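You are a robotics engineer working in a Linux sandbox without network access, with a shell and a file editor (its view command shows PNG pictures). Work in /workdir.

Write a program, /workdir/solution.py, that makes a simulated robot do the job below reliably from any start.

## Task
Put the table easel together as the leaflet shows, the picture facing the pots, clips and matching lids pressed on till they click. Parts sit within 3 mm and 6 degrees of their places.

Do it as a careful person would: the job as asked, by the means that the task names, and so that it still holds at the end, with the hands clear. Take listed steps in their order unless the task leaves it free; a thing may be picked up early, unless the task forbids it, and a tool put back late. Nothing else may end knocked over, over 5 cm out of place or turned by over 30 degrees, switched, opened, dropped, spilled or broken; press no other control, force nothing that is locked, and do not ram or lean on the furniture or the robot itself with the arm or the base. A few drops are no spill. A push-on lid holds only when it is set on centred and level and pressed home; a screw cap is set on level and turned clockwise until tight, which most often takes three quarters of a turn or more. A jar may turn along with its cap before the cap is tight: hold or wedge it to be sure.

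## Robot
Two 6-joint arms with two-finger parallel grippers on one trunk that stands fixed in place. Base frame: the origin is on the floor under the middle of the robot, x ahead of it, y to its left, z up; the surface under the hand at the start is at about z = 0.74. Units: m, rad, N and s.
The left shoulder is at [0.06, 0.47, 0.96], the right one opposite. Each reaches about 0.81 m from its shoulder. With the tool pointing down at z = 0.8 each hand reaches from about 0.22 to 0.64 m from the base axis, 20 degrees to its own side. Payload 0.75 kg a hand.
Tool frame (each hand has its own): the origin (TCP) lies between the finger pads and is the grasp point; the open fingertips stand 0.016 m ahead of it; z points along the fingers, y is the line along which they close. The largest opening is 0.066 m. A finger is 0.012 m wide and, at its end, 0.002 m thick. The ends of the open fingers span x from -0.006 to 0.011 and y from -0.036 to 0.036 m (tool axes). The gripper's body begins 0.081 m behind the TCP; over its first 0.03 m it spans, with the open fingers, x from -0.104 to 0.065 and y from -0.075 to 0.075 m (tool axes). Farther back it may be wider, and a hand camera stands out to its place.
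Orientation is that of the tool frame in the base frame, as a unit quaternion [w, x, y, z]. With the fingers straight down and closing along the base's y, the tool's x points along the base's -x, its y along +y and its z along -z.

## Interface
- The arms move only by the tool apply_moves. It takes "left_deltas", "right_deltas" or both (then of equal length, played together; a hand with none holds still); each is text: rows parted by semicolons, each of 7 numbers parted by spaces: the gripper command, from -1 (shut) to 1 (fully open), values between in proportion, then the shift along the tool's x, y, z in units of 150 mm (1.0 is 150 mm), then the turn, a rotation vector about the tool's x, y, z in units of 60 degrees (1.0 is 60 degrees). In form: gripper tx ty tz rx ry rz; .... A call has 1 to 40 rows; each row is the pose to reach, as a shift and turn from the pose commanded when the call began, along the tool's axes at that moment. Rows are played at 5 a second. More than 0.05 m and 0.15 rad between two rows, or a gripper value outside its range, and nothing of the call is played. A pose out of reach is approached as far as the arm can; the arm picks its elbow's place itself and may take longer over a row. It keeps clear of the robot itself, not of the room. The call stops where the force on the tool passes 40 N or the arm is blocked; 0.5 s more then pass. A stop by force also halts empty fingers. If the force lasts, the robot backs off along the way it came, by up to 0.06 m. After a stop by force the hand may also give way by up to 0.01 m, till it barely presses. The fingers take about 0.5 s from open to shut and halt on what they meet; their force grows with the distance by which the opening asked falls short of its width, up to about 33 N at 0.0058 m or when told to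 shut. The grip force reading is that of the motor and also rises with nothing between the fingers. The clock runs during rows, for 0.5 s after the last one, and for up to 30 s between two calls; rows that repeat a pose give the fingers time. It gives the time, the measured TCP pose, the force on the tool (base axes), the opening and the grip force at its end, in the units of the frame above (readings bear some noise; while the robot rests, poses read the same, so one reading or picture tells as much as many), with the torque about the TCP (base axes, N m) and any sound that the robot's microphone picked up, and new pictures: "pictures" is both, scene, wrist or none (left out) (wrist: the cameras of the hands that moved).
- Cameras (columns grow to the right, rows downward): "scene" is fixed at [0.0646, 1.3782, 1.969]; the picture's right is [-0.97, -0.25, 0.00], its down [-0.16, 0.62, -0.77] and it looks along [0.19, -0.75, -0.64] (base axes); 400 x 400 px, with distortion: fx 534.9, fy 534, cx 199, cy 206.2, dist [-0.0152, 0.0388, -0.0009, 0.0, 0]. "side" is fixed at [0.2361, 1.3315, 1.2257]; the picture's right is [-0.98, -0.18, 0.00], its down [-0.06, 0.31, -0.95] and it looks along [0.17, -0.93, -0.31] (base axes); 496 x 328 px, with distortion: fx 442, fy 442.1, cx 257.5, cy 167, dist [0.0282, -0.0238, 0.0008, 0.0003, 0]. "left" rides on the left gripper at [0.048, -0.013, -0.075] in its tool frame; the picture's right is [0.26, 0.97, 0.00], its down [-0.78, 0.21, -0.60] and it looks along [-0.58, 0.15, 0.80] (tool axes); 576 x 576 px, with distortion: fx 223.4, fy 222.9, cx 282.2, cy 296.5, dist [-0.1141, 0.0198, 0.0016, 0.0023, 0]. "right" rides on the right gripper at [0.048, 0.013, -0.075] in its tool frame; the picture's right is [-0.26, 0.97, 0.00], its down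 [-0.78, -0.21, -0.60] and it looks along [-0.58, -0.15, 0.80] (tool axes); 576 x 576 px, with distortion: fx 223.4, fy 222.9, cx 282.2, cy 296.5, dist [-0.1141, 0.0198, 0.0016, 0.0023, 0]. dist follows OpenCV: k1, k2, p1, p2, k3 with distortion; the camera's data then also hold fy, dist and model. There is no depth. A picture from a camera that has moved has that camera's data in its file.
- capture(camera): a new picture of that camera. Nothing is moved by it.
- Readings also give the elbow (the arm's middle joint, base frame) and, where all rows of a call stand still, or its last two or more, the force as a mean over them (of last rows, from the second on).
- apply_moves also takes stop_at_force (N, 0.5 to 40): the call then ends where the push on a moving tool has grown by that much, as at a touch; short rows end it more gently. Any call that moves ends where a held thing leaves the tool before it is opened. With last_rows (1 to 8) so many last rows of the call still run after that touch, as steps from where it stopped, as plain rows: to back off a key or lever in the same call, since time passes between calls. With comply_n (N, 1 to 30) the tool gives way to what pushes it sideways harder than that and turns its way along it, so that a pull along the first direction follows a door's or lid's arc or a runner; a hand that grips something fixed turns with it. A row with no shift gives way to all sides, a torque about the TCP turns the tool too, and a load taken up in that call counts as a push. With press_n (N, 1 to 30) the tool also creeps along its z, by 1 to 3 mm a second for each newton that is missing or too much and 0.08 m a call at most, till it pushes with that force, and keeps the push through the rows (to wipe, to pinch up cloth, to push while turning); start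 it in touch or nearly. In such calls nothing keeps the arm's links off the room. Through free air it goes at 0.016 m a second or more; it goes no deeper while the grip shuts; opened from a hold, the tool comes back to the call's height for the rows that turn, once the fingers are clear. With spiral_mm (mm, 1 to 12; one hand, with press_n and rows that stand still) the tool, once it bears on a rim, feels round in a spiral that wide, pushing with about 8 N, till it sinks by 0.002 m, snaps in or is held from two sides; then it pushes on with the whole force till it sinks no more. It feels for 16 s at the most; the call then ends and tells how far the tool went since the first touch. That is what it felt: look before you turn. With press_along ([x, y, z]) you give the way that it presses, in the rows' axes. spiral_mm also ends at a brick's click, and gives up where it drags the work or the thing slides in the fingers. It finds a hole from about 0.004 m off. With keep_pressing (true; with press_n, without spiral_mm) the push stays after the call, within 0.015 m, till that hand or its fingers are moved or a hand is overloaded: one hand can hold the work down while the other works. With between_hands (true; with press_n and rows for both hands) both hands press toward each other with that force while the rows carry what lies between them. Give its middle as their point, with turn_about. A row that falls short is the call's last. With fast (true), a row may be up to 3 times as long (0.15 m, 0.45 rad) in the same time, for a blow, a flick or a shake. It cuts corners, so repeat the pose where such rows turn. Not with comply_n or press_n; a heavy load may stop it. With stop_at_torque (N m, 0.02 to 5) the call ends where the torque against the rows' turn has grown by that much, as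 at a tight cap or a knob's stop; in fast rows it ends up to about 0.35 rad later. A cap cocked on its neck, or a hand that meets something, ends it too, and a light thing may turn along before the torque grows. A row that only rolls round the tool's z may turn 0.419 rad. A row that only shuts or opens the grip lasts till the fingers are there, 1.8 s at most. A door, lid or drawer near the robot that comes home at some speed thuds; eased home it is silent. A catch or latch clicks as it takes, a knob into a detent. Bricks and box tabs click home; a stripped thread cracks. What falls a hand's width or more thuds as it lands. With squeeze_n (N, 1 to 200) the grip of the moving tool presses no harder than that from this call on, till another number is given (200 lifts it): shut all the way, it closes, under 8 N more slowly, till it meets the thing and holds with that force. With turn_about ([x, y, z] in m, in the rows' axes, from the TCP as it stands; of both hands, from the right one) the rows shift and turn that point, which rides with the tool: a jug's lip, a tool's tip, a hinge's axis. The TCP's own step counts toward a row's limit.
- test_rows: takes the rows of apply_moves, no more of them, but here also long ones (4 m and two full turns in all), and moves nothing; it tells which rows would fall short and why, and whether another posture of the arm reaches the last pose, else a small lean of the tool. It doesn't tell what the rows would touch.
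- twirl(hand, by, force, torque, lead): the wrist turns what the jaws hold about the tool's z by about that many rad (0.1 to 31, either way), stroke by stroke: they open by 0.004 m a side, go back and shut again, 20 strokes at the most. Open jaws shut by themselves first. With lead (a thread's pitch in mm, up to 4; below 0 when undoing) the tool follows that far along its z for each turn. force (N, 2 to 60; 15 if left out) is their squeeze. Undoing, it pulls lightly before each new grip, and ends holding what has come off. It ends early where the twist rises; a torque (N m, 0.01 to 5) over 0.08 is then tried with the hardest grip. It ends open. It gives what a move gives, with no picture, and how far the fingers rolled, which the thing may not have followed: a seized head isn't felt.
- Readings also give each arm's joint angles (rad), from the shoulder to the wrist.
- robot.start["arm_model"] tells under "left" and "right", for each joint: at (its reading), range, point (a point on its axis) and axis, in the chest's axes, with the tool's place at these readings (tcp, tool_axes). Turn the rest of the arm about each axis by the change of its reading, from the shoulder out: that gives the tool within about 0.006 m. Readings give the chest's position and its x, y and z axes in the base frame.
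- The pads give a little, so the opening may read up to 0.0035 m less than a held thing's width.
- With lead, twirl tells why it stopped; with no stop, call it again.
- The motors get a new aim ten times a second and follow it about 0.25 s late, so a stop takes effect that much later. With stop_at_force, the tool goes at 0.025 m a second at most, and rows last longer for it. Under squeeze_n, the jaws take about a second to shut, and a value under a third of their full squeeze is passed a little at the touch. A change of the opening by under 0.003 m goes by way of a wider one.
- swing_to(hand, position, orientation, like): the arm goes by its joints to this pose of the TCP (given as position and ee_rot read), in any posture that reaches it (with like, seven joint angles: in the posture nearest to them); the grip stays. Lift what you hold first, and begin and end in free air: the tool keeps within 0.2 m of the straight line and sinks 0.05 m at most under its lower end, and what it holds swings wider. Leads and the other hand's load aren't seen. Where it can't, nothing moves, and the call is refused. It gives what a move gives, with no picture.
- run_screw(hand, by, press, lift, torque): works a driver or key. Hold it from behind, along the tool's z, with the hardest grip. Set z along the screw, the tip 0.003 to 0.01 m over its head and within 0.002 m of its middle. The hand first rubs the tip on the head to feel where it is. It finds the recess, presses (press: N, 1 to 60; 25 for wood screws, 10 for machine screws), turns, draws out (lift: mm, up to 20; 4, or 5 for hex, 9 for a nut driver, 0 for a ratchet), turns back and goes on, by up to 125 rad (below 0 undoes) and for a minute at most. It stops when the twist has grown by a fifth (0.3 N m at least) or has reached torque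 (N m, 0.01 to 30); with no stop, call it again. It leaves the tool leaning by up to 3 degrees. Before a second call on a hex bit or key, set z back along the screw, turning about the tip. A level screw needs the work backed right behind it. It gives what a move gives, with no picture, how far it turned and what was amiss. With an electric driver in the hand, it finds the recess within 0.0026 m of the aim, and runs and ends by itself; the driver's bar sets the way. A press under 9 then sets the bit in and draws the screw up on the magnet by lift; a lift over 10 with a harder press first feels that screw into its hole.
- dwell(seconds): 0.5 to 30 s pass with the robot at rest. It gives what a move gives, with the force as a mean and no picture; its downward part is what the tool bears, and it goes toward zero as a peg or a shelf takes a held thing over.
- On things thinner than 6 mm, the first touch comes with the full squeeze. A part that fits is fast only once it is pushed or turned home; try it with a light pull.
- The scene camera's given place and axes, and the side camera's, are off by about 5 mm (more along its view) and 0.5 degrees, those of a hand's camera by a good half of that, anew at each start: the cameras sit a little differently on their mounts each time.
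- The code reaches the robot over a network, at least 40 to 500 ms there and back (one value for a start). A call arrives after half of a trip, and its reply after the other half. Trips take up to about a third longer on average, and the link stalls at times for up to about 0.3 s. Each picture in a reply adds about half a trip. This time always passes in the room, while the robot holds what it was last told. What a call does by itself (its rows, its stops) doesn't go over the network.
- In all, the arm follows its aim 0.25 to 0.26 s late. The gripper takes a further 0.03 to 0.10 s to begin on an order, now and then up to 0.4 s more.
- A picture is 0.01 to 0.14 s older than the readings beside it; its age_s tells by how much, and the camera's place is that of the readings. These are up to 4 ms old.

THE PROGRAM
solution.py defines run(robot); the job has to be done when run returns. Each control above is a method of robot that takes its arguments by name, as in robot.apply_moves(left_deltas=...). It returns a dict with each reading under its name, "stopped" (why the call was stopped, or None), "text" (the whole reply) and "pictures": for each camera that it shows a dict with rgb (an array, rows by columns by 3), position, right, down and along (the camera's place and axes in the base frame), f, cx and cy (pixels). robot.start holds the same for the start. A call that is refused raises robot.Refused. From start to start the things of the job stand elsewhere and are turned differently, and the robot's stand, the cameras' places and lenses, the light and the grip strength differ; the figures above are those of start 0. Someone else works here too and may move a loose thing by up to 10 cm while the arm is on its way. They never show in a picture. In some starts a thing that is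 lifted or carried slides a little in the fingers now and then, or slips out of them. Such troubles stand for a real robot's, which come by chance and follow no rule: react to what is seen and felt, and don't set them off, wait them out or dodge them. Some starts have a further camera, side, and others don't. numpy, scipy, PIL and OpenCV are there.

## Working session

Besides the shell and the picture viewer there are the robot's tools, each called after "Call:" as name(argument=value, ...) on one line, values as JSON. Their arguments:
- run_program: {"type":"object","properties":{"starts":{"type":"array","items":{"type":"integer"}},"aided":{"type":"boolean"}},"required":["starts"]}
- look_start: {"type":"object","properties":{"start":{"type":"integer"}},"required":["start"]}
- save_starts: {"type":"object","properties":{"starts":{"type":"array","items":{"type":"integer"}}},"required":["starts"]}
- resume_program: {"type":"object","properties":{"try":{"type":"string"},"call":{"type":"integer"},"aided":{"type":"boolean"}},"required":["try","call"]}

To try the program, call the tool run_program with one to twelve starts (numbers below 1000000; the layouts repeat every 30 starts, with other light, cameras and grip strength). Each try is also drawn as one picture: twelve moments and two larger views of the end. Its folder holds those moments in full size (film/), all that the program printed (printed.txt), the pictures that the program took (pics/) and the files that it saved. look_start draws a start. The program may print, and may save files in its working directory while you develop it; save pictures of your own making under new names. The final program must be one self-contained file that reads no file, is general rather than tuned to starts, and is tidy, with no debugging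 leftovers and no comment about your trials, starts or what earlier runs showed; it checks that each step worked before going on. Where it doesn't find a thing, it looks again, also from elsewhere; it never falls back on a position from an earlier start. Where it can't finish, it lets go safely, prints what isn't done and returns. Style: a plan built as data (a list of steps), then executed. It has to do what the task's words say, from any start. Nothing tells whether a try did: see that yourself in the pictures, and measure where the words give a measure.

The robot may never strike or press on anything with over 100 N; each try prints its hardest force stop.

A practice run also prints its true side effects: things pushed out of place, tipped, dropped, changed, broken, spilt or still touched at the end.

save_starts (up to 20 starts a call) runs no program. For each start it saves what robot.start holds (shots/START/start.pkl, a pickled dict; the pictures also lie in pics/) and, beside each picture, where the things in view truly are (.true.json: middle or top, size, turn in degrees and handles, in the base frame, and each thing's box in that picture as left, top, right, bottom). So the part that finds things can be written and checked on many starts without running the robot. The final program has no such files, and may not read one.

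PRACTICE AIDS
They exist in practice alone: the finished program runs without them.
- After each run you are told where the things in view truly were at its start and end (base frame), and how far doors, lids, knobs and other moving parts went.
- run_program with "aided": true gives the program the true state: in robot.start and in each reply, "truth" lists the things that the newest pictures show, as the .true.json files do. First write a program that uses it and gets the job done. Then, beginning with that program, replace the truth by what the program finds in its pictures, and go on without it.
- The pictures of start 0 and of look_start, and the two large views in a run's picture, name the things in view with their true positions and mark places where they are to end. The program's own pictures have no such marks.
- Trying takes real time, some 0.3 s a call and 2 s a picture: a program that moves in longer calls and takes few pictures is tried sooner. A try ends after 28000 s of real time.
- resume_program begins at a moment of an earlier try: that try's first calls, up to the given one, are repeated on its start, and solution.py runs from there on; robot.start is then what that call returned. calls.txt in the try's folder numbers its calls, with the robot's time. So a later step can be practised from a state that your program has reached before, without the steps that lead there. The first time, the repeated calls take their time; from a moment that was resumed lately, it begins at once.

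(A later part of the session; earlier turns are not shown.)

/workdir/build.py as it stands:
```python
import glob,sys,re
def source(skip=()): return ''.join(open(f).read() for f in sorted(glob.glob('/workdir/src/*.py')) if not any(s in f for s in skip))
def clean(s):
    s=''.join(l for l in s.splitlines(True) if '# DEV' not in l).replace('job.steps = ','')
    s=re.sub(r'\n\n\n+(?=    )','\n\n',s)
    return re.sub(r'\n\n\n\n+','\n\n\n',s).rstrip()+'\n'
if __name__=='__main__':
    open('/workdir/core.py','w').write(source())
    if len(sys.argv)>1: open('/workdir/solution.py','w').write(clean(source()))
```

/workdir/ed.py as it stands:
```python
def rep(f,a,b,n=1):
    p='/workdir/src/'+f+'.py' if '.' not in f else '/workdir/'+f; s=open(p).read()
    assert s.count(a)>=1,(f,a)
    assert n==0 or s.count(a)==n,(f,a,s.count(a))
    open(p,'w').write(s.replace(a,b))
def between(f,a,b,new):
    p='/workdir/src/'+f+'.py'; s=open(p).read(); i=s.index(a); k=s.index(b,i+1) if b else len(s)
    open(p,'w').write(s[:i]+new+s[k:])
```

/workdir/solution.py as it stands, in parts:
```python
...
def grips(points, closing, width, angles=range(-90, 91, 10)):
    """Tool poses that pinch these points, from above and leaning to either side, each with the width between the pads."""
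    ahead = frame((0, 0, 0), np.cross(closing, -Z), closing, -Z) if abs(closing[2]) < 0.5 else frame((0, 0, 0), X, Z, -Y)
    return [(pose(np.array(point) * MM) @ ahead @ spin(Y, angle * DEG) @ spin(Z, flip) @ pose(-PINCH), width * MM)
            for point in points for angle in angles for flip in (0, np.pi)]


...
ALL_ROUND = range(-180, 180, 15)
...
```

```bash
cd /workdir; cat src/j_plan.py src/f_seek.py; cat dev.py devrun.py chk.py near.py
```

```text
# ---------------------------------------------------------------- the leaflet's steps

@dataclass(eq=False)
class Step:
    """One part to be fitted. Poses are in the base's frame, points in the part's."""
    name: str
    kind: Kind
    place: np.ndarray  # where the part ends
    depth: float  # how far it goes in, along its own z
    joints: list  # the points at which it meets what bears it (mm)
    force: float  # the most that it takes to press it home (N)
    on: tuple = ()  # the steps whose parts bear it; the base if none
    entry: np.ndarray = None  # where it is set down, if it then settles into its place by itself
    righting: float = 0  # the share of the way from its entry to its place that it is guided as it goes in, lest it wedge
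    hook: float = 0  # if it has no chamfer to guide it: where along its x the edge lies that is slid in first
    clicks: bool = False
    part: Thing = None  # once it is in
    done: bool = False

    def __post_init__(self):
        self.entry = self.place if self.entry is None else self.entry
        self.joints = np.array(self.joints) * MM
        self.failed_holds, self.refits = [], 0

    def home(self):
        """The place, turned the same way round as the part."""
        homes = self.place @ self.kind.symmetries
        return homes[apart(homes, self.part.relative)[1].argmin()]

    def error(self):
        """The twist from the part's place to where it is."""
        return twist_to(self.home(), self.part.relative) * [1, 1, 1, 1, 1, not self.kind.round]

    def within(self, distance, angle):
        """Whether the part's middle is within so many mm and degrees of its place."""
        error = self.error()
        middle = np.cross(error[3:], self.place[:3, :3] @ self.kind.shape.middle) + error[:3]
        return norm(middle) < distance * MM and norm(error[3:]) < angle * DEG

    def undo(self):
        """Counts the part as loose again, and returns it."""
        part, self.part, self.done = self.part, None, False
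        part.ride(None)
        return part

    def righted(self, height):
        """The twist that the entry is given when the part is at a height over it."""
        return self.righting * np.clip((self.depth + 0.009 - height) / 0.012, 0, 1) * twist_to(self.entry, self.place)

    def sways(self):
        """How far to either side the part may be slid and tilted while it is hooked in."""
        return [pose((0.005 * sign, 0, self.depth), Y * sign * 9 * DEG) for sign in (-1, 1) if self.hook]

    def give(self):
        """The motion by which the place follows the one part that bears it."""
        return nudge(self.on[0].place, self.on[0].error()) @ inv(self.on[0].place) if len(self.on) == 1 else np.eye(4)


def at(x, y, z, lean=0):
    return pose(np.array([x, y, z]) * MM, -X * lean * DEG)


def leaflet_steps(wells):
    """The plan, for wells whose rings have these colours."""
    sides = [Step(f'{hand} side', SIDE, at(x, 28.9, 7), 0.013, [(0, -13, 0), (0, 40, 0)], 6, hook=0.0045)
             for hand, x in (('left', -90), ('right', 90))]
    ends = [(-90, 0, 0), (90, 0, 0)]
    rails = [Step('top rail', RAIL, at(0, 59.35, 137.8), 0.022, ends, 5, on=sides),
             Step('lower rail', RAIL, at(0, -13.65, 21.7), 0.021, ends, 0, on=sides, entry=at(0, -12, 23, -7), righting=0.4)]
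    picture = Step('picture', PICTURE, at(0, -0.6, 44.6, 15), 0.012, ends, 0, on=sides, entry=at(0, -1.8, 44.2, 7))
    clips = [Step(f'{hand} clip', CLIP, picture.place @ at(x, 0, 127), 0.021, [(-15, 0, 0), (15, 0, 0)], 20, on=[picture], clicks=True)
             for hand, x in (('left', -60.15), ('right', 60.15))]
    pots = [Step(f'{colour} pot', POTS[colour], at(x, -67.5, 6), 0.014, [(0, 0, 0)], 0, hook=0.019) for colour, x in wells.items()]
    lids = [Step(f'{colour} lid', LIDS[colour], pot.place @ at(0, 0, 36.3), 0.008, [(0, 0, 0)], 20, on=[pot], hook=-0.0185, clicks=True)
            for colour, pot in zip(wells, pots)]
    return [*sides, *rails, picture, *clips, *pots, *lids]


def way_out(thing):
    """How a thing is lifted clear of whatever it stands in."""
    return Z * (0.04 if thing.kind in (SIDE, PICTURE, RAIL) else 0.03)


def way_in(step, T):
    """From a part's place to where it hovers."""
    return T[:3, 2] * (step.depth + HOVER)


HOVER = 0.016


# ---------------------------------------------------------------- where the base should stand

class Sites:
    """Poses of the base on a lattice, with the ways between them and how well each suits the steps to come."""

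    def __init__(self, scene, steps):
        self.scene, self.steps, base = scene, [step for step in steps if step.part is None], scene.base.T
        near = lambda here, low, high: here + 0.02 * np.arange(min(0, int((low - here) / 0.02)), max(0, int((high - here) / 0.02)) + 1)
        x, y, turn = np.meshgrid(near(base[0, 3], 0.3, 0.66), near(base[1, 3], -0.22, 0.22), np.arange(36) * 10 * DEG, indexing='ij')
        self.shape = x.shape
        self.poses = pose(np.c_[x.ravel(), y.ravel(), np.full(x.size, TABLE)], np.outer(turn + yaw_of(base), Z))
        self.here = np.argmin(np.add(*apart(self.poses, base)))
        self.loose = [thing for thing in scene.things if thing.carrier is None and thing.kind not in (BASE, SIDE, PICTURE, *FIXTURES)
                      and thing not in scene.stubborn]
        gaps = np.array([self.gap(thing) for thing in self.loose]).reshape(-1, x.size)
        self.crowded = gaps < np.minimum(0.012, gaps[:, [self.here]] - MM)
        fixed = [self.gap(thing) for thing in scene.things if thing.carrier is None and thing not in [scene.base, *self.loose]]
        corners = apply(self.poses, np.insert(rectangle(-110, 110, -85, 85), 2, 0, axis=1) * MM)
        self.room = np.where(scene.on_table(corners).all(1), np.min(fixed, 0, initial=0.05), -1)
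        self.costs, self.previous = self.ways()

    def gap(self, thing):
        points = apply(thing.T, thing.kind.skin if thing.kind is not LEAFLET else thing.kind.skin[thing.kind.skin[:, 2] < 0.1])
        points = np.unique(np.round(points * [1, 1, 0] / 0.004), axis=0) * 0.004 + Z * (TABLE + 0.01)
        return np.concatenate([distances(apply(inv(poses), points), (BASE.boxes[0][0], BASE.boxes[0][1] + Z, 0)).min(1)
                               for poses in np.array_split(self.poses, 12)])

    def spare_reach(self, arm, tools):
        """For each pose of the base, by how much the arm reaches the handiest of some tool poses in the base's frame."""
        wrists = np.unique(np.round(apply(tools, -Z[None] * HAND).reshape(-1, 3) / 0.012), axis=0) * 0.012
        return REACH - cdist(apply(inv(self.poses), arm.shoulder[None])[:, 0], wrists).min(1, initial=9)

    def ways(self):
        """What it costs to slide the base to each pose, in moves, and from where it comes."""
        grips = BASE.grips[BASE.fitting | all(thing.carrier is not self.scene.base for thing in self.scene.things)]
        held = np.max([self.spare_reach(arm, grips) for arm in self.scene.arms if not arm.load], 0) > 0.02
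        usable = (self.room > min(0.012, self.room[self.here] - MM)) & held
        usable[self.here] = True
        number, crowded, edges = np.arange(len(self.poses)).reshape(self.shape), self.crowded, []
        for move in set(itertools.product((-1, 0, 1), repeat=3)) - {(0, 0, 0)}:
            inner = tuple(slice(max(0, -step), size - max(0, step)) for step, size in zip(move[:2], self.shape))
            start, end = number[inner].ravel(), np.roll(number, np.negative(move), (0, 1, 2))[inner].ravel()
            start, end = start[usable[start] & usable[end]], end[usable[start] & usable[end]]
            cost = norm(np.multiply(move, (0.04, 0.04, 0.05))) * (1 + 2 * np.exp(-self.room[end] / 0.015))
            edges.append((cost + 0.5 * (crowded[:, end] & ~crowded[:, start]).sum(0) + 0.5 * (start == self.here), start, end))
        cost, start, end = (np.concatenate(column) for column in zip(*edges))
        return dijkstra(csr_matrix((cost, (start, end)), (number.size,) * 2), indices=self.here, return_predecessors=True)

    def built(self, base, count):
        """The solids of the easel, standing at a pose, when so many of the steps to come are done."""
        done = [(thing.kind, thing.relative) for thing in self.scene.things if thing.carrier is self.scene.base]
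        parts = [(BASE, np.eye(4)), *done, *[(step.kind, step.place) for step in self.steps[:count]]]
        return [solid for kind, T in parts for solid in Thing(kind, base @ T).boxes()]

    def best(self):
        """The way, as poses, to where the base suits the steps best for the least trouble, and the things that lie in it."""
        scene, costs = self.scene, self.costs.copy()
        fixtures = [TABLE_TOP, *TRUNK, *[solid for thing in scene.all(*FIXTURES) for solid in thing.boxes()]]
        takes = {(arm, kind): np.any([scene.holds(arm, kind, thing.T, way_out(thing), fixtures, kind.fitting).max(0) > 0
                                      for thing in scene.all(kind) if thing.carrier is None], 0)
                 for arm in scene.arms for kind in {step.kind for step in self.steps}}
        for count, step in enumerate(self.steps):
            kind = step.kind
            tools = (step.entry @ kind.symmetries[::1 + kind.round])[:, None] @ kind.grips[kind.fitting]
            hands = hand_balls(np.broadcast_to(kind.widths[kind.fitting] + 2 * PLAY, tools.shape[:2]).ravel())
            solids = self.built(np.eye(4), count) + [box(-900, 900, -900, 900, -99, 0)]
            roomy = clearance(apply(tools.reshape(-1, 4, 4), hands[..., :3]), hands[0, :, 3], solids).reshape(tools.shape[:2]) > 0.004
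            tools = shifted(tools, way_in(step, step.entry))
            strain = lambda arm, grips: 3 * np.exp(np.minimum(-self.spare_reach(arm, tools[roomy & grips]) / 0.012, 5))
            detour = 4 if kind in (SIDE, PICTURE) else 0.8
            costs += np.min([[strain(arm, takes[arm, kind]), strain(arm, True) + detour] for arm in scene.arms], (0, 1))
        for thing in scene.stubborn & set(scene.things):
            toward = min((arm.shoulder - thing.middle for arm in scene.arms), key=norm)
            reaching = thing.middle + np.outer(np.linspace(0, 0.4, 6), toward)
            costs += 8 * (cdist(self.poses[:, :2, 3], reaching[:, :2]).min(1) < 0.2) * (thing.carrier is None)
        tried = []
        for _ in range(8):
            site = costs.argmin()
            if costs[site] == np.inf:
                break
            penalty = self.awkwardness(self.poses[site], takes)
            tried.append((costs[site] + penalty, site))
            costs[np.add(*np.multiply(apart(self.poses, self.poses[site]), [[1], [0.12]])) < 0.03] = np.inf
            if min(tried)[0] < costs.min() + 0.2:
                break
        way = [min(tried)[1]]
        self.total = min(tried)[0], len(tried)  # DEV
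        while way[0] != self.here:
            way.insert(0, self.previous[way[0]])
        return self.poses[way], [thing for thing, crowded in zip(self.loose, self.crowded)
                                 if crowded[way].any() or self.cut_off(thing, self.poses[way[-1]])]

    def around(self, count, *without):
        """The solids of what still stands on the table at a step, apart from the easel."""
        kinds = [*FIXTURES, *[step.kind for step in self.steps[count:]]]
        things = [thing for thing in self.scene.all(*kinds) if thing.carrier is None and thing not in without]
        return [TABLE_TOP, *TRUNK, *[solid for thing in things for solid in thing.boxes()]]

    def cut_off(self, thing, base):
        """Whether the easel, built at a pose, will be in the way of taking a thing when its turn has come."""
        count = max(count * (step.kind is thing.kind) for count, step in enumerate(self.steps))
        merit = lambda solids: max(self.scene.holds(arm, thing.kind, thing.T, way_out(thing), solids, askew=True).max() for arm in self.scene.arms)
        if norm(thing.middle - base[:3, 3]) > 0.4:
            return False
        least = merit(self.around(count, thing) + self.built(base, count))
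        return least < 0.003 and least < 0.7 * merit(self.around(count, thing))

    def awkwardness(self, base, takes):
        """What a close look at the arms' postures and at what stands around adds to a pose's cost."""
        scene, total = self.scene, 0
        for count, step in enumerate(self.steps):
            if not step.kind.round:
                solids = self.built(base, count) + self.around(count + 1, *self.loose)
                T = base @ step.entry
                merits = {arm: scene.holds(arm, step.kind, T, way_in(step, T), solids, step.kind.fitting).max(0) for arm in scene.arms}
                direct = max(merits[arm][takes[arm, step.kind]].max(initial=-1) for arm in scene.arms)
                anyhow = max(merits[arm].max() for arm in scene.arms)
                total += 20 if anyhow <= 0 else (4 if step.kind in (SIDE, PICTURE) else 0.5) if direct <= 0 else np.exp(-direct / 0.002)
        return total


# ---------------------------------------------------------------- finding things anywhere on the table

CELL = 5 * MM
GRID = np.stack(np.meshgrid(np.arange(0.1, 1.1, CELL), np.arange(-0.8, 0.8, CELL), [TABLE], indexing='ij'), -1)[:, :, 0]
LEVELS = np.array([6, 16, 28, 40, 70, 110]) * MM


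def cells_under(points):
    return tuple(np.moveaxis(np.clip(np.rint((points - GRID[0, 0])[..., :2] / CELL).astype(int), 0, np.subtract(GRID.shape[:2], 1)), -1, 0))


def blockers_of(things):
    return [(thing.kind.shape, thing.T) for thing in things]


def clearest(views, kind, T, blockers, most=4):
    """Those few views that show most of a thing."""
    counts = np.array([len(view.outline(kind.shape, T, blockers)[0]) for view in views])
    return [views[k] for k in np.argsort(-counts)[:most] if counts[k] >= max(10, counts.max() / 4)]


def collide(one, other):
    """Whether two things would be in each other; parts may sit in slots and wells."""
    slotted = {one.kind, other.kind} & {BASE, BLOCK, REST} or one.carrier or other.carrier
    gaps = np.min([distances(apply(one.T, one.kind.skin), solid) for solid in other.boxes()], 0)
    same = one.kind.shape is other.kind.shape and np.mean(gaps < 0.002) > 0.55
    return same or gaps.min() < (-0.018 if slotted else -0.004)


def painted(views, colour, T, points, facing):
    """How much these points on a face have this colour, in the views that see that face."""
    views = [view for view in views if (view.T[:3, 3] - apply(T, points)[0]) @ T[:3, :3] @ facing > 0]
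    return np.concatenate([[0], *[view.likeness(colour, view.colours(apply(T, points))[0]) for view in views]]).mean()


def front_shown(views, kind, T):
    return painted(views, 'yellow', T, np.insert(circle(-35, 84, 19), 1, -3, axis=1) * MM, -Y) if kind is PICTURE else 0


def slot_shown(view, T, blockers):
    """How much the mouth of a clip's slot stands out from the ribs beside it, less what is expected of a plain face."""
    mouth = np.array([(15 * s, 0, z, s, 0, 0) for s in (-1, 1) for z in range(3, 15, 2)] + [(x, 0, 0, 0, 0, -1) for x in range(-11, 12, 2)])
< truncated lines 255-336 >
...)
        if kind is PICTURE:
            rests = [thing.T for thing in self.known if thing.kind is REST] or [T for _, T in self.guesses(REST)[:1]]
            found += [(0.7, T @ spin(Z, turn * np.pi / 2) @ pose((0, 0.052, 0.004))) for T in rests for turn in range(4)]
        return sorted(found, key=lambda guess: -guess[0])

    def tumbles(self, kind, count=1200):
        """Like `guesses`, for a thing that may lean on others in any way: poses drawn by chance are varied, and the best are kept."""
        shape, origin, cell = kind.shape, GRID[0, 0] + Z * 0.004, np.array([CELL, CELL, 2 * CELL])
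        volume = np.dstack([self.of(kind.colour, level) for level in np.arange(0.004, 0.04 + 1.3 * shape.radius, cell[2])])
        edges = np.argsort(np.where(shape.convex, shape.ranks / shape.lengths, np.inf))[:90]
        probes = shape.points[edges] - shape.middle + np.multiply.outer([-0.003, 0.008], (shape.normals + shape.others)[edges])

        def score(poses):
            points = apply(poses[:, None], probes)
            filled = map_coordinates(volume, np.moveaxis((points - origin) / cell, -1, 0), order=1, mode='nearest').mean(2)
            return filled @ [1, -0.7] - 20 * (TABLE - points[:, 0, :, 2].min(1)).clip(0)

        odds = volume.ravel().astype(float) ** 6 + 1e-12
        cells = np.transpose(np.unravel_index(RANDOM.choice(len(odds), count, p=odds / odds.sum()), volume.shape))
        poses, scores = pose(origin + cells * cell, Rotation.random(count, RANDOM).as_rotvec()), np.full(count, -np.inf)
        for size in np.geomspace(1, 0.08, 60):
            varied = nudge(poses, RANDOM.normal(size=(len(poses), 6)) * spread(0.2 * shape.radius / MM, 20) * size)
            both = np.array([scores, score(varied)])
            keep = np.argsort(-both.max(0))[:int(0.95 * len(poses))]
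            poses, scores = np.array([poses, varied])[both.argmax(0)[keep], keep], both.max(0)[keep]
        found = []
        for value, T in zip(scores, poses @ pose(-shape.middle)):
            if all(np.dot(apart(T, other), [100, 3]) > 1.5 for _, other in found):
                found.append((value, T))
        return found

    def candidates(self, kind, fallen):
        """Groups of poses that are worth fitting: how likely each group is, and its poses with how unsure they are."""
        for score, T in self.guesses(kind)[:9]:
            yield score, [self.seated(kind, way) for way in ways_round(kind, T)]
        for score, T in self.tumbles(kind)[:9] if fallen else ():
            yield score - 1, [(T, spread(6, min(0.5 / kind.shape.radius, 12)))]

    def find(self, kind, riders=(), fallen=False):
        """A thing of this kind that is not known yet, or None. Riders are things that stand on it."""
        results = []
        for score, poses in self.candidates(kind, fallen):
            for T, sd in poses:
                blockers = blockers_of(self.known) + [(rider.kind.shape, T @ rider.relative) for rider in riders]
                views = clearest(self.views, kind, T, blockers)
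                if views:
                    T, quality, count = locate(views, kind, T, sd, blockers)
                    T = slot_turned(views, T, blockers) if kind is CLIP else T
                    T, quality, count = locate(views, kind, T, sd / 2, blockers) if 0.4 < quality < 0.8 else (T, quality, count)
                    if quality > 0.48 and not any(collide(Thing(kind, T), thing) for thing in self.known):
                        likely = 0.3 * score + 0.15 * front_shown(views, kind, T) - 0.08 * (T[2, 2] < -0.7)
                        results.append((quality - 3 / count + likely, len(results), T))
            if results and max(results)[0] > 0.95:
                break
        if results and max(results)[0] > 0.68:
            self.known.append(Thing(kind, max(results)[2]))
            self.known[-1].quality = sorted(r[0] for r in results)[::-1]  # DEV
            return self.known[-1]

    def seated(self, kind, T):
        """A guess lifted onto what may bear it, and how unsure it is."""
        if kind in (SIDE, PICTURE, RAIL):
            return shifted(T, Z * 0.01), spread([*(8 + 14 * abs(T[:2, 0]) * (kind is not SIDE)), 8], [4, 4, 6])
        if kind in (LEAFLET, BASE):
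            return T, spread([15, 15, 2], [0.5, 0.5, 5])
        middle = apply(T, kind.shape.middle)[0]
        floors = [apply(thing.T, thing.kind.skin)[:, 2].max() for thing in self.known if thing.kind in (BASE, BLOCK, REST)
                  and distances(np.r_[middle[:2], TABLE + 0.005], thing.boxes()[0]) < 0]
        return (shifted(T, Z * (max(floors) - TABLE)), spread(7, [5, 5, 10])) if floors else (T, spread([6, 6, 1.5], [0.7, 0.7, 10]))


def ways_round(kind, T):
    """The poses of a thing that fill the same outline as T."""
    about_middle = lambda turn: T @ pose(kind.shape.middle) @ turn @ pose(-kind.shape.middle)
    if kind is RAIL and abs(T[2, 2]) > 0.7:
        return [T, about_middle(spin(X, np.pi))]
    if kind.round and abs(T[2, 2]) > 0.7:
        return [T, about_middle(spin(X, np.pi))] if kind in LIDS.values() else [T]
    return [T, about_middle(spin(T[2, :3], np.pi / (2 if kind in (CLIP, BLOCK, REST) else 1)))]


"""development helpers: saving / restoring the program's state"""
import pickle,types,core,numpy as np
from core import *
KINDS={k.name:k for k in [BASE,SIDE,RAIL,PICTURE,CLIP,BLOCK,REST,LEAFLET,*POTS.values(),*LIDS.values()]}
class P(pickle.Pickler):
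    def __init__(s,f,robot): super().__init__(f); s.robot=robot
    def persistent_id(s,o):
        if isinstance(o,Kind): return 'k'+o.name
        if o is s.robot: return 'robot'
class U(pickle.Unpickler):
    def __init__(s,f,robot): super().__init__(f); s.robot=robot
    def persistent_load(s,i): return s.robot if i=='robot' else KINDS[i[1:]]
def save(job,name):
    with open(name,'wb') as f: P(f,job.robot).dump(job)
def restore(name,robot=None,cls=None):
    job=U(open(name,'rb'),robot or types.SimpleNamespace()).load()
    if cls: job.__class__=cls
    job.arms[0].partner,job.arms[1].partner=job.arms[::-1]
    return job
def view_of(job,png,width=.0659,other_q=None):
    import json
    P=json.load(open(png[:-4]+'.json')); P['rgb']=cv2.imread(png)[...,::-1].copy(); arm=job.arms['left' in png.split('/')[-1]]; o=job.arms[arm is job.arms[0]]
    v=View(P); v.arm=arm; v.q=arm.joints(arm.given_camera(P)@inv(arm.given_mount)); v.hands=[(arm,v.q,width),(o,o.q if other_q is None else other_q,o.width)]
    return arm.place(v)
def views_of(job,d):
    import glob
    return [view_of(job,f) for f in sorted(glob.glob(d+'/pics/*.png')) if '/000_' not in f]

class Log:
    """robot proxy: counts calls, keeps replies"""
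    def __init__(s,robot,n=0): s.robot,s.n,s.start,s.Refused,s.rows=robot,n,robot.start,robot.Refused,[]
    def __getattr__(s,name):
        f=getattr(s.robot,name)
        def g(**k):
            r=f(**k); s.n+=1; s.last=r
            if name!='capture' and (r.get('stopped') or 'heard' in r['text'] or 'sound' in r['text']): print('   #%d'%s.n,name,'stopped:',r.get('stopped'),[l for l in r['text'].split('\n') if 'sound' in l or 'heard' in l])
            return r
        return g
def fmt(t): return '[%5.1f %5.1f %5.1f |%5.1f %5.1f %5.1f]'%(*(t[:3]/MM),*(t[3:]/DEG))
def overlay(job,views,name,things=None,w=576):
    from off import draw
    ims=[]
    for v in views:
        im=np.ascontiguousarray(255*(v.rgb[...,::-1]/255.)**.8).astype(np.uint8); k=w/576; im=cv2.resize(im,None,fx=k,fy=k,interpolation=cv2.INTER_CUBIC)
        for t in things or job.things:
            for u in v.outline(t.kind.shape,t.T,job.blockers(t),4)[1]: cv2.circle(im,tuple(np.round(((u+.5)*k-.5)*4).astype(int)),3,(255,0,255),-1,cv2.LINE_AA,2)
        ims.append(im)
    cv2.imwrite(name,np.hstack(ims))
class Dev(Job):
    verbose=True
    def ck(s,label): save(s,'ck_%03d_%s.pkl'%(s.robot.n,label.replace(' ','_')))
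    def compare(s,views,bearers=(),*a,**k):
        ts=[s.base,*bearers,*[a.load for a in s.arms if a.load]]; b={t:t.relative.copy() for t in ts}; tr={v.arm:v.arm.T for v in views}
        if s.verbose: save_views(s,views,'cmp_%03d.pkl'%s.robot.n)
        q=super().compare(views,bearers,*a,**k)
        if s.verbose: overlay(s,views,'o_%03d.jpg'%s.robot.n)
        if s.verbose>1:
            print('  #%d compare'%s.robot.n,*['%s%s'%(a.name[0],fmt(twist_to(T,a.T))) for a,T in tr.items()])
            for t in ts: print('      %-10s q %.2f'%(t.kind.name,q[t]),fmt(twist_to(b[t],t.relative)))
        return q
    def confirm(s,thing,views,sd):
        T=thing.T; r=super().confirm(thing,views,sd)
        if s.verbose and len(views)==1:
            print('  #%d confirm'%s.robot.n,thing.kind.name,r,fmt(twist_to(T,thing.T))); overlay(s,views,'o_%03d.jpg'%s.robot.n)
        return r
def save_views(job,views,name):
    job._views=[(copy.copy(v),cv2.imencode('.png',v.rgb)[1]) for v in views]
    for v,_ in job._views: v.rgb=v.free=None
    save(job,name); del job._views
def load_views(name):
    job=restore(name,cls=Job); V=[]
    for v,png in job._views:
        v.rgb=cv2.imdecode(png,1); v.free=np.ones(v.rgb.shape[:2],np.uint8); V.append(v.arm.place(v))
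    return job,V
def resume(path,robot,cls=None):
    import glob,os
    f=glob.glob('/workdir/runs/'+path+'*')[0]; job=restore(f,Log(robot,int(os.path.basename(f).split('_')[1])),cls or Dev)
    for a in job.arms:
        if not hasattr(a,'drift'): a.drift=np.zeros(6)
        a.clicks=0
    return job
def zoom(job,views,things,name='/workdir/v/a.png',w=560,pad=14,show=None):
    ims=[]
    for v in views:
        P=np.vstack([v.outline(t.kind.shape,t.T,job.blockers(t),3)[1] for t in things]+[np.zeros((0,2))])
        if not len(P): continue
        lo=np.maximum(P.min(0)-pad,0).astype(int); s=int((P.max(0)+pad-lo).max()); k=w/s
        im=cv2.resize(np.ascontiguousarray(255*(v.rgb[lo[1]:lo[1]+s,lo[0]:lo[0]+s,::-1]/255.)**.7).astype(np.uint8),None,fx=k,fy=k,interpolation=cv2.INTER_CUBIC)
        for t in show or job.things:
            for u in v.outline(t.kind.shape,t.T,job.blockers(t),4)[1]: cv2.circle(im,tuple(np.round(((u-lo+.5)*k-.5)*4).astype(int)),4,(255,0,255),-1,cv2.LINE_AA,2)
        ims.append(im)
    from mont import mont
    mont(ims,name,min(len(ims),3))

def fresh_steps(job):
    old=job.steps; job.steps=leaflet_steps(job.wells)
    for a,b in zip(old,job.steps): b.part,b.done=a.part,a.done
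    return job.steps

def main(robot,path=None,only=()):
    import traceback,time,contextlib,re
    with open('log.txt','w',buffering=1) as f, contextlib.redirect_stdout(f):
        job=resume(path,robot) if path else Dev(Log(robot))
        try:
            if not path:
                job.survey(); job.steps=leaflet_steps(job.wells); job.ck('survey')
            else: fresh_steps(job)
            if path:
                all(job.attempt(job.do,s,job.steps) for s in job.steps if not s.done and (not only or any(o in s.name for o in only))) and not only and job.attempt(job.look_over,job.steps,job.steps)
            else: job.work(job.steps)
            job.let_go()
            print('END not done:',[s.name for s in job.steps if not s.done],'cpu %.0f'%time.process_time())
        except Exception:
            print('\n'.join('END '+l for l in traceback.format_exc().split('\n')[-5:])); job.ck('crash')
    last=None
    for l in open('log.txt'):
        if re.match('the |no |not |END|.*Refused|.*stopped: [^N]',l) and l!=last: print(l.rstrip()[:150]); last=l
def pic_of(run,call):
    import glob
    caps=[int(l.split()[0]) for l in open('/workdir/runs/%s/calls.txt'%run) if 'capture' in l]
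    return [f for f in sorted(glob.glob('/workdir/runs/%s/pics/*.png'%run)) if '/000_' not in f][caps.index(call)]
def auto(robot,paths,only=()):
    import glob
    def gap(p):
        j=restore(glob.glob('/workdir/runs/'+p+'*')[0],cls=Job)
        return sum(norm(a.tool(a.q)[:3,3]-robot.start[a.name+'_position']) for a in j.arms)
    main(robot,min(paths,key=gap),only)

class Dropper(Dev):
    """lets go of the first thing of some kinds in mid-carry"""
    todo=()
    def travel(s,arm,goal,nodes=None,short=0):
        hit=[w for w in s.todo if arm.load and short and w in arm.load.kind.name]
        if not hit: return super().travel(arm,goal,nodes,short)
        s.todo=[w for w in s.todo if w not in hit]
        arm.trim,arm.drift=np.eye(4),np.zeros(6); arm.settle()
        nodes=s.route(arm,goal) if nodes is None else nodes
        path=np.vstack([np.vstack([arm.between(a,b),b]) for a,b in zip(nodes,nodes[1:])])[:-1]
        rng=np.random.default_rng(int(abs(arm.q.sum())*1e6))
        arm.follow(path[:1+int(len(path)*rng.uniform(.05,.6))])
        print('no DROP',arm.load.kind.name,arm.load.middle.round(2))
        arm.fingers(arm.width+.012); arm.fingers(0)
        raise Trouble('the %s arm was held up'%arm.name)
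def drops(robot,todo):
    global Dev
    Dropper.todo=todo; Dev=Dropper; main(robot)
import sys; sys.path.insert(0,'/workdir')
from dev import *
def run(robot): main(robot)
"""lines: start | base x y yaw | sides, rails(lower, top any order), picture, pots y r b, clips as x y (mm)"""
import sys,numpy as np
for l in sys.stdin:
    v=np.array(l.split(),float)
    if not len(v): continue
    s,b,yaw,P=int(v[0]),v[1:3],np.radians(v[3]),v[4:].reshape(-1,2)
    W=np.array([(-90,28.9),(90,28.9),(0,59.35),(0,-13.65),(0,18.5),(-75,-67.5),(0,-67.5),(75,-67.5),(-60.15,36.2),(60.15,36.2)])
    best=None
    for a in yaw+np.radians(np.linspace(-.5,.5,11)):
        R=np.array([[np.cos(a),-np.sin(a)],[np.sin(a),np.cos(a)]]); Q=(P-b)@R
        e=np.array([min((Q-w for w in [w]),key=len)[np.linalg.norm(Q-w,axis=1).argmin()] for w in W])
        if best is None or (e**2).sum()<best[0]: best=(e**2).sum(),e
    n=np.linalg.norm(best[1],axis=1)
    print(s,'max %.1f'%n.max(),n.round(1),'picture',best[1][4].round(1))
import glob,sys,re
names=['left side','right side','top rail','lower rail','picture','left clip','right clip']
for d in sorted(sum([glob.glob('runs/%s*'%a) for a in sys.argv[1:]],[])):
    if not glob.glob(d+'/log.txt'): continue
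    cur='base'; R={}; order=[]; ex=[]
    for l in open(d+'/log.txt'):
        s=l.strip()
        if s in names or re.fullmatch(r'\w+ (pot|lid)',s): cur=s
        r=R.setdefault(cur,dict(i=0,p=0,legs=0,v=0))
        if s.startswith('in '): r['i']+=1
        if s.startswith('leg '): r['legs']+=1
        if s.startswith('left ['): r['v']+=1
        m=re.match(r'push(\d+)',s)
        if m: r['p']=max(r['p'],int(m.group(1)))
        if 'thud' in s or 'resync' in s or re.search('stopped: [^N]',s) or re.match('the |no ',l): ex.append(cur+': '+s[:70])
    print(d[5:],'; '.join('%s%s%s%s%s'%(k,' in%d'%r['i']*(r['i']>1),' p%d'%r['p']*(r['p']>15),' legs%d'%r['legs']*(r['legs']>2),' v%d'%r['v']*(r['v']>1)) for k,r in R.items() if r['i']>1 or r['p']>15 or r['legs']>2 or r['v']>1))
    for e in ex[:4]: print('       ',e)
```

```bash
cd /workdir; export OMP_NUM_THREADS=1 OPENBLAS_NUM_THREADS=1
python3 - <<'E'
from ed import rep
rep('d_parts',"other=grips([(0, 0, 18)], Y, 40, ALL_ROUND) + grips([(0, 0, 32)], Y, 40, range(57, 70, 3)))","other=grips([(0, 0, 18)], Y, 40, ALL_ROUND))")
E
python3 build.py; printf "import sys; sys.path.insert(0,'/workdir')\nfrom dev import *\ndef run(robot): drops(robot,['side'])\n" > solution.py
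```

```text
(no output)
```

Call:
run_program(starts=[0,12,15,19,3,24])

```text
start 0: the program ran to its end; ended at 944 s after 447 calls; force stops 0; side effects: none; picture: runs/058_start0/film.png
truly, at the start (base frame, m): easel base middle [0.438, 0.041, 0.75], turned -92.0 degrees; green easel side middle [0.505, -0.204, 0.833], turned -89.0 degrees; green easel side middle [0.507, -0.274, 0.833], turned -89.0 degrees; orange cross rail middle [0.29, 0.259, 0.757], turned -85.0 degrees; orange cross rail middle [0.551, 0.375, 0.757], turned 119.0 degrees; picture board middle [0.511, 0.344, 0.828], turned -73.0 degrees; yellow paint pot middle [0.671, -0.292, 0.762], turned 22.0 degrees; red paint pot middle [0.412, -0.136, 0.762], turned 108.0 degrees; brown paint pot middle [0.389, -0.249, 0.762], turned -18.0 degrees; black picture clip middle [0.614, 0.217, 0.755], turned -111.0 degrees; black picture clip middle [0.372, 0.461, 0.755], turned -168.0 degrees; yellow pot lid middle [0.221, 0.157, 0.746], turned -146.0 degrees; red pot lid middle [0.267, 0.013, 0.746], turned 0.0 degrees; brown pot lid middle [0.28, -0.119, 0.746], turned -168.0 degrees; slotted rest middle [0.461, 0.329, 0.753], turned -73.0 degrees; slotted block middle [0.517, -0.239, 0.755], turned -89.0 degrees
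truly, at the end (base frame, m): easel base middle [0.435, 0.053, 0.75], turned -52.0 degrees; green easel side middle [0.513, -0.001, 0.823], turned -52.0 degrees; green easel side middle [0.404, 0.142, 0.823], turned -53.0 degrees; orange cross rail middle [0.483, 0.089, 0.895], turned 127.0 degrees; orange cross rail middle [0.425, 0.044, 0.779], turned -52.0 degrees; picture board middle [0.451, 0.063, 0.856], turned -52.0 degrees; yellow paint pot middle [0.336, 0.071, 0.768], turned 77.0 degrees; red paint pot middle [0.381, 0.011, 0.768], turned 163.0 degrees; brown paint pot middle [0.428, -0.047, 0.768], turned -53.0 degrees; black picture clip middle [0.502, 0.026, 0.922], turned 127.0 degrees; black picture clip middle [0.429, 0.121, 0.922], turned 127.0 degrees; yellow pot lid middle [0.336, 0.071, 0.789], turned 177.0 degrees; red pot lid middle [0.381, 0.011, 0.789], turned 8.0 degrees; brown pot lid middle [0.428, -0.047, 0.789], turned 125.0 degrees; slotted rest middle [0.461, 0.329, 0.753], turned -73.0 degrees; slotted block middle [0.517, -0.239, 0.755], turned -89.0 degrees
no DROP side [ 0.49 -0.06  0.88]
the right arm was held up
the side has slipped out
END not done: [] cpu 151

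start 12: the program ran to its end; ended at 721 s after 461 calls; force stops 0; side effects: none; picture: runs/058_start12/film.png
truly, at the start (base frame, m): easel base middle [0.515, -0.002, 0.75], turned 1.0 degrees; green easel side middle [0.395, -0.197, 0.833], turned -57.0 degrees; green easel side middle [0.433, -0.256, 0.833], turned -57.0 degrees; orange cross rail middle [0.469, 0.313, 0.771], turned -95.0 degrees; orange cross rail middle [0.316, 0.129, 0.757], turned 107.0 degrees; picture board middle [0.521, 0.308, 0.828], turned -95.0 degrees; yellow paint pot middle [0.477, -0.372, 0.762], turned -55.0 degrees; red paint pot middle [0.603, -0.22, 0.762], turned -134.0 degrees; brown paint pot middle [0.281, -0.274, 0.762], turned -153.0 degrees; black picture clip middle [0.315, 0.468, 0.755], turned -114.0 degrees; black picture clip middle [0.614, 0.345, 0.755], turned 90.0 degrees; yellow pot lid middle [0.279, -0.164, 0.746], turned 139.0 degrees; red pot lid middle [0.291, -0.056, 0.746], turned 50.0 degrees; brown pot lid middle [0.374, -0.373, 0.746], turned -154.0 degrees; slotted rest middle [0.469, 0.313, 0.753], turned -95.0 degrees; slotted block middle [0.424, -0.22, 0.755], turned -57.0 degrees
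truly, at the end (base frame, m): easel base middle [0.357, -0.002, 0.75], turned -10.0 degrees; green easel side middle [0.274, 0.042, 0.823], turned -9.0 degrees; green easel side middle [0.451, 0.012, 0.823], turned -9.0 degrees; orange cross rail middle [0.355, -0.015, 0.779], turned 170.0 degrees; orange cross rail middle [0.367, 0.057, 0.895], turned 171.0 degrees; picture board middle [0.36, 0.017, 0.856], turned -10.0 degrees; yellow paint pot middle [0.273, -0.056, 0.768], turned 69.0 degrees; red paint pot middle [0.347, -0.068, 0.768], turned -124.0 degrees; brown paint pot middle [0.42, -0.08, 0.768], turned -155.0 degrees; black picture clip middle [0.304, 0.044, 0.922], turned -9.0 degrees; black picture clip middle [0.422, 0.024, 0.922], turned 171.0 degrees; yellow pot lid middle [0.273, -0.056, 0.789], turned 68.0 degrees; red pot lid middle [0.347, -0.068, 0.789], turned 13.0 degrees; brown pot lid middle [0.42, -0.08, 0.789], turned -134.0 degrees; slotted rest middle [0.466, 0.313, 0.753], turned -95.0 degrees; slotted block middle [0.423, -0.221, 0.755], turned -57.0 degrees
no DROP side [ 0.46 -0.25  1.05]
the right arm was held up
the side has slipped out
END not done: [] cpu 138

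start 15: the program ran to its end; ended at 421 s after 167 calls; force stops 2, the hardest at 47 N; side effects: none; picture: runs/058_start15/film.png
truly, at the start (base frame, m): easel base middle [0.443, -0.1, 0.75], turned -90.0 degrees; green easel side middle [0.544, -0.369, 0.833], turned -110.0 degrees; green easel side middle [0.52, -0.435, 0.833], turned -110.0 degrees; orange cross rail middle [0.537, 0.221, 0.771], turned -63.0 degrees; orange cross rail middle [0.369, 0.321, 0.757], turned -105.0 degrees; picture board middle [0.584, 0.244, 0.828], turned -63.0 degrees; yellow paint pot middle [0.302, -0.441, 0.762], turned 55.0 degrees; red paint pot middle [0.401, -0.276, 0.762], turned 154.0 degrees; brown paint pot middle [0.272, -0.111, 0.762], turned 177.0 degrees; black picture clip middle [0.292, -0.006, 0.755], turned -71.0 degrees; black picture clip middle [0.244, 0.079, 0.755], turned -2.0 degrees; yellow pot lid middle [0.59, -0.208, 0.746], turned -165.0 degrees; red pot lid middle [0.424, -0.355, 0.746], turned 170.0 degrees; brown pot lid middle [0.319, -0.33, 0.746], turned -54.0 degrees; slotted block middle [0.543, -0.406, 0.755], turned -110.0 degrees; slotted rest middle [0.537, 0.221, 0.753], turned -63.0 degrees
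truly, at the end (base frame, m): easel base middle [0.406, -0.103, 0.75], turned -82.0 degrees; green easel side middle [0.424, -0.507, 0.827], turned 78.0 degrees; green easel side middle [0.447, -0.543, 0.834], turned -112.0 degrees; orange cross rail middle [0.537, 0.221, 0.771], turned -63.0 degrees; orange cross rail middle [0.369, 0.321, 0.757], turned -105.0 degrees; picture board middle [0.584, 0.244, 0.828], turned -63.0 degrees; yellow paint pot middle [0.302, -0.441, 0.762], turned 55.0 degrees; red paint pot middle [0.401, -0.276, 0.762], turned 154.0 degrees; brown paint pot middle [0.272, -0.111, 0.762], turned 177.0 degrees; black picture clip middle [0.329, 0.139, 0.755], turned 66.0 degrees; black picture clip middle [0.244, 0.079, 0.755], turned -2.0 degrees; yellow pot lid middle [0.59, -0.208, 0.746], turned -165.0 degrees; red pot lid middle [0.424, -0.355, 0.746], turned 170.0 degrees; brown pot lid middle [0.319, -0.33, 0.746], turned -54.0 degrees; slotted block middle [0.475, -0.504, 0.755], turned -112.0 degrees; slotted rest middle [0.537, 0.221, 0.753], turned -63.0 degrees
no DROP side [ 0.53 -0.32  0.89]
the right arm was held up
the base or the left side cannot be made out
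no hand can bring the side there
the right arm does not reach that far
no hand can bring the side there
the base is not in its place
no hand can bring the side there
the base is not in its place
no hand can bring the side there
the base is not in its place
no hand can bring the side there
the base is not in its place
   #159 apply_moves stopped: stopped in row 6 (right hand): the force on the tool passed its limit at 41 N (the readings are from after the stop); the
   #160 apply_moves stopped: stopped in row 3 (right hand): the force on the tool passed its limit at 47 N (the readings are from after the stop); the
the side is not where it was set down
END not done: ['left side', 'right side', 'top rail', 'lower rail', 'picture', 'left clip', 'right clip', 'yellow pot', 'red pot', 'brown pot', 'yello

start 19: the program ran to its end; ended at 791 s after 487 calls; force stops 0; side effects: none; picture: runs/058_start19/film.png
truly, at the start (base frame, m): easel base middle [0.479, -0.024, 0.75], turned 83.0 degrees; green easel side middle [0.545, -0.316, 0.833], turned -77.0 degrees; green easel side middle [0.561, -0.384, 0.833], turned -77.0 degrees; orange cross rail middle [0.344, 0.322, 0.757], turned -131.0 degrees; orange cross rail middle [0.444, 0.261, 0.757], turned 93.0 degrees; picture board middle [0.656, 0.244, 0.828], turned -89.0 degrees; yellow paint pot middle [0.525, -0.469, 0.762], turned -165.0 degrees; red paint pot middle [0.652, -0.13, 0.762], turned 95.0 degrees; brown paint pot middle [0.306, -0.157, 0.762], turned -23.0 degrees; black picture clip middle [0.329, 0.09, 0.755], turned 10.0 degrees; black picture clip middle [0.514, 0.373, 0.755], turned 10.0 degrees; yellow pot lid middle [0.365, -0.299, 0.746], turned -151.0 degrees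; red pot lid middle [0.38, -0.215, 0.746], turned 19.0 degrees; brown pot lid middle [0.346, -0.406, 0.746], turned 130.0 degrees; slotted block middle [0.564, -0.347, 0.755], turned -77.0 degrees
truly, at the end (base frame, m): easel base middle [0.417, -0.018, 0.75], turned -29.0 degrees; green easel side middle [0.353, 0.052, 0.823], turned -29.0 degrees; green easel side middle [0.51, -0.036, 0.823], turned -29.0 degrees; orange cross rail middle [0.446, 0.035, 0.895], turned 151.0 degrees; orange cross rail middle [0.411, -0.029, 0.779], turned -29.0 degrees; picture board middle [0.427, -0.001, 0.856], turned -29.0 degrees; yellow paint pot middle [0.319, -0.04, 0.768], turned -93.0 degrees; red paint pot middle [0.383, -0.077, 0.768], turned 169.0 degrees; brown paint pot middle [0.449, -0.114, 0.768], turned -63.0 degrees; black picture clip middle [0.488, -0.015, 0.922], turned -29.0 degrees; black picture clip middle [0.383, 0.043, 0.922], turned -30.0 degrees; yellow pot lid middle [0.319, -0.04, 0.789], turned -75.0 degrees; red pot lid middle [0.383, -0.077, 0.789], turned -114.0 degrees; brown pot lid middle [0.449, -0.114, 0.789], turned 131.0 degrees; slotted block middle [0.563, -0.348, 0.755], turned -77.0 degrees
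no DROP side [ 0.49 -0.15  0.89]
the right arm was held up
the side has slipped out
END not done: [] cpu 163

start 3: the program ran to its end; ended at 1145 s after 543 calls; force stops 1, the hardest at 40 N; side effects: none; picture: runs/058_start3/film.png
truly, at the start (base frame, m): easel base middle [0.548, -0.072, 0.75], turned 169.0 degrees; green easel side middle [0.443, -0.395, 0.833], turned -80.0 degrees; green easel side middle [0.456, -0.464, 0.833], turned -80.0 degrees; orange cross rail middle [0.334, 0.307, 0.757], turned 78.0 degrees; orange cross rail middle [0.432, 0.231, 0.771], turned -112.0 degrees; picture board middle [0.529, 0.193, 0.828], turned -112.0 degrees; yellow paint pot middle [0.308, -0.35, 0.762], turned 30.0 degrees; red paint pot middle [0.526, -0.268, 0.762], turned -172.0 degrees; brown paint pot middle [0.389, -0.289, 0.762], turned -54.0 degrees; black picture clip middle [0.321, 0.053, 0.755], turned 118.0 degrees; black picture clip middle [0.346, 0.123, 0.755], turned 115.0 degrees; yellow pot lid middle [0.6, -0.305, 0.746], turned 49.0 degrees; red pot lid middle [0.342, -0.215, 0.746], turned 88.0 degrees; brown pot lid middle [0.357, -0.131, 0.746], turned 70.0 degrees; slotted block middle [0.46, -0.427, 0.755], turned -80.0 degrees; slotted rest middle [0.481, 0.212, 0.753], turned -112.0 degrees
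truly, at the end (base frame, m): easel base middle [0.392, -0.117, 0.75], turned -82.0 degrees; green easel side middle [0.408, -0.023, 0.823], turned -81.0 degrees; green easel side middle [0.434, -0.201, 0.823], turned -81.0 degrees; orange cross rail middle [0.379, -0.119, 0.779], turned 98.0 degrees; orange cross rail middle [0.451, -0.108, 0.895], turned -81.0 degrees; picture board middle [0.411, -0.112, 0.856], turned -82.0 degrees; yellow paint pot middle [0.316, -0.052, 0.768], turned 154.0 degrees; red paint pot middle [0.325, -0.126, 0.768], turned -70.0 degrees; brown paint pot middle [0.337, -0.2, 0.768], turned 100.0 degrees; black picture clip middle [0.419, -0.05, 0.922], turned -82.0 degrees; black picture clip middle [0.437, -0.169, 0.922], turned 99.0 degrees; yellow pot lid middle [0.316, -0.052, 0.789], turned 81.0 degrees; red pot lid middle [0.325, -0.126, 0.789], turned 98.0 degrees; brown pot lid middle [0.337, -0.2, 0.789], turned 152.0 degrees; slotted block middle [0.46, -0.427, 0.755], turned -80.0 degrees; slotted rest middle [0.479, 0.213, 0.753], turned -112.0 degrees
no DROP side [ 0.5  -0.42  1.02]
the right arm was held up
the side has slipped out
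the clip has shifted
no hand can bring the clip there
   #347 apply_moves stopped: stopped in row 3 (right hand): the force on the tool passed its limit at 40 N (the readings are from after the stop); the
END not done: [] cpu 221

start 24: the program ran to its end; ended at 313 s after 110 calls; force stops 0; side effects: none; picture: runs/058_start24/film.png
truly, at the start (base frame, m): easel base middle [0.467, -0.054, 0.75], turned -169.0 degrees; green easel side middle [0.444, -0.306, 0.833], turned -88.0 degrees; green easel side middle [0.446, -0.376, 0.833], turned -88.0 degrees; orange cross rail middle [0.319, 0.221, 0.757], turned 91.0 degrees; orange cross rail middle [0.355, 0.28, 0.757], turned -84.0 degrees; picture board middle [0.524, 0.21, 0.828], turned -89.0 degrees; yellow paint pot middle [0.7, -0.295, 0.762], turned -102.0 degrees; red paint pot middle [0.329, -0.416, 0.762], turned -88.0 degrees; brown paint pot middle [0.578, -0.34, 0.762], turned 169.0 degrees; black picture clip middle [0.367, 0.133, 0.755], turned 79.0 degrees; black picture clip middle [0.26, 0.204, 0.755], turned -132.0 degrees; yellow pot lid middle [0.274, -0.223, 0.746], turned -149.0 degrees; red pot lid middle [0.269, -0.131, 0.746], turned 40.0 degrees; brown pot lid middle [0.283, -0.31, 0.746], turned 153.0 degrees; slotted block middle [0.456, -0.341, 0.755], turned -88.0 degrees; slotted rest middle [0.473, 0.209, 0.753], turned -89.0 degrees
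truly, at the end (base frame, m): easel base middle [0.408, -0.077, 0.75], turned -91.0 degrees; green easel side middle [0.6, -0.053, 0.744], turned -120.0 degrees; green easel side middle [0.439, 0.013, 0.823], turned -91.0 degrees; orange cross rail middle [0.319, 0.221, 0.757], turned 91.0 degrees; orange cross rail middle [0.355, 0.28, 0.757], turned -84.0 degrees; picture board middle [0.524, 0.21, 0.828], turned -89.0 degrees; yellow paint pot middle [0.7, -0.295, 0.762], turned -102.0 degrees; red paint pot middle [0.329, -0.416, 0.762], turned -88.0 degrees; brown paint pot middle [0.578, -0.34, 0.762], turned 169.0 degrees; black picture clip middle [0.367, 0.133, 0.755], turned 79.0 degrees; black picture clip middle [0.26, 0.204, 0.755], turned -132.0 degrees; yellow pot lid middle [0.274, -0.223, 0.746], turned -149.0 degrees; red pot lid middle [0.269, -0.131, 0.746], turned 40.0 degrees; brown pot lid middle [0.283, -0.31, 0.746], turned 153.0 degrees; slotted block middle [0.456, -0.341, 0.755], turned -88.0 degrees; slotted rest middle [0.473, 0.209, 0.753], turned -89.0 degrees
no DROP side [ 0.5  -0.11  0.88]
the right arm was held up
the side has slipped out
no hand can bring the side there
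END not done: ['right side', 'top rail', 'lower rail', 'picture', 'left clip', 'right clip', 'yellow pot', 'red pot', 'brown pot', 'yellow lid', 'red
```

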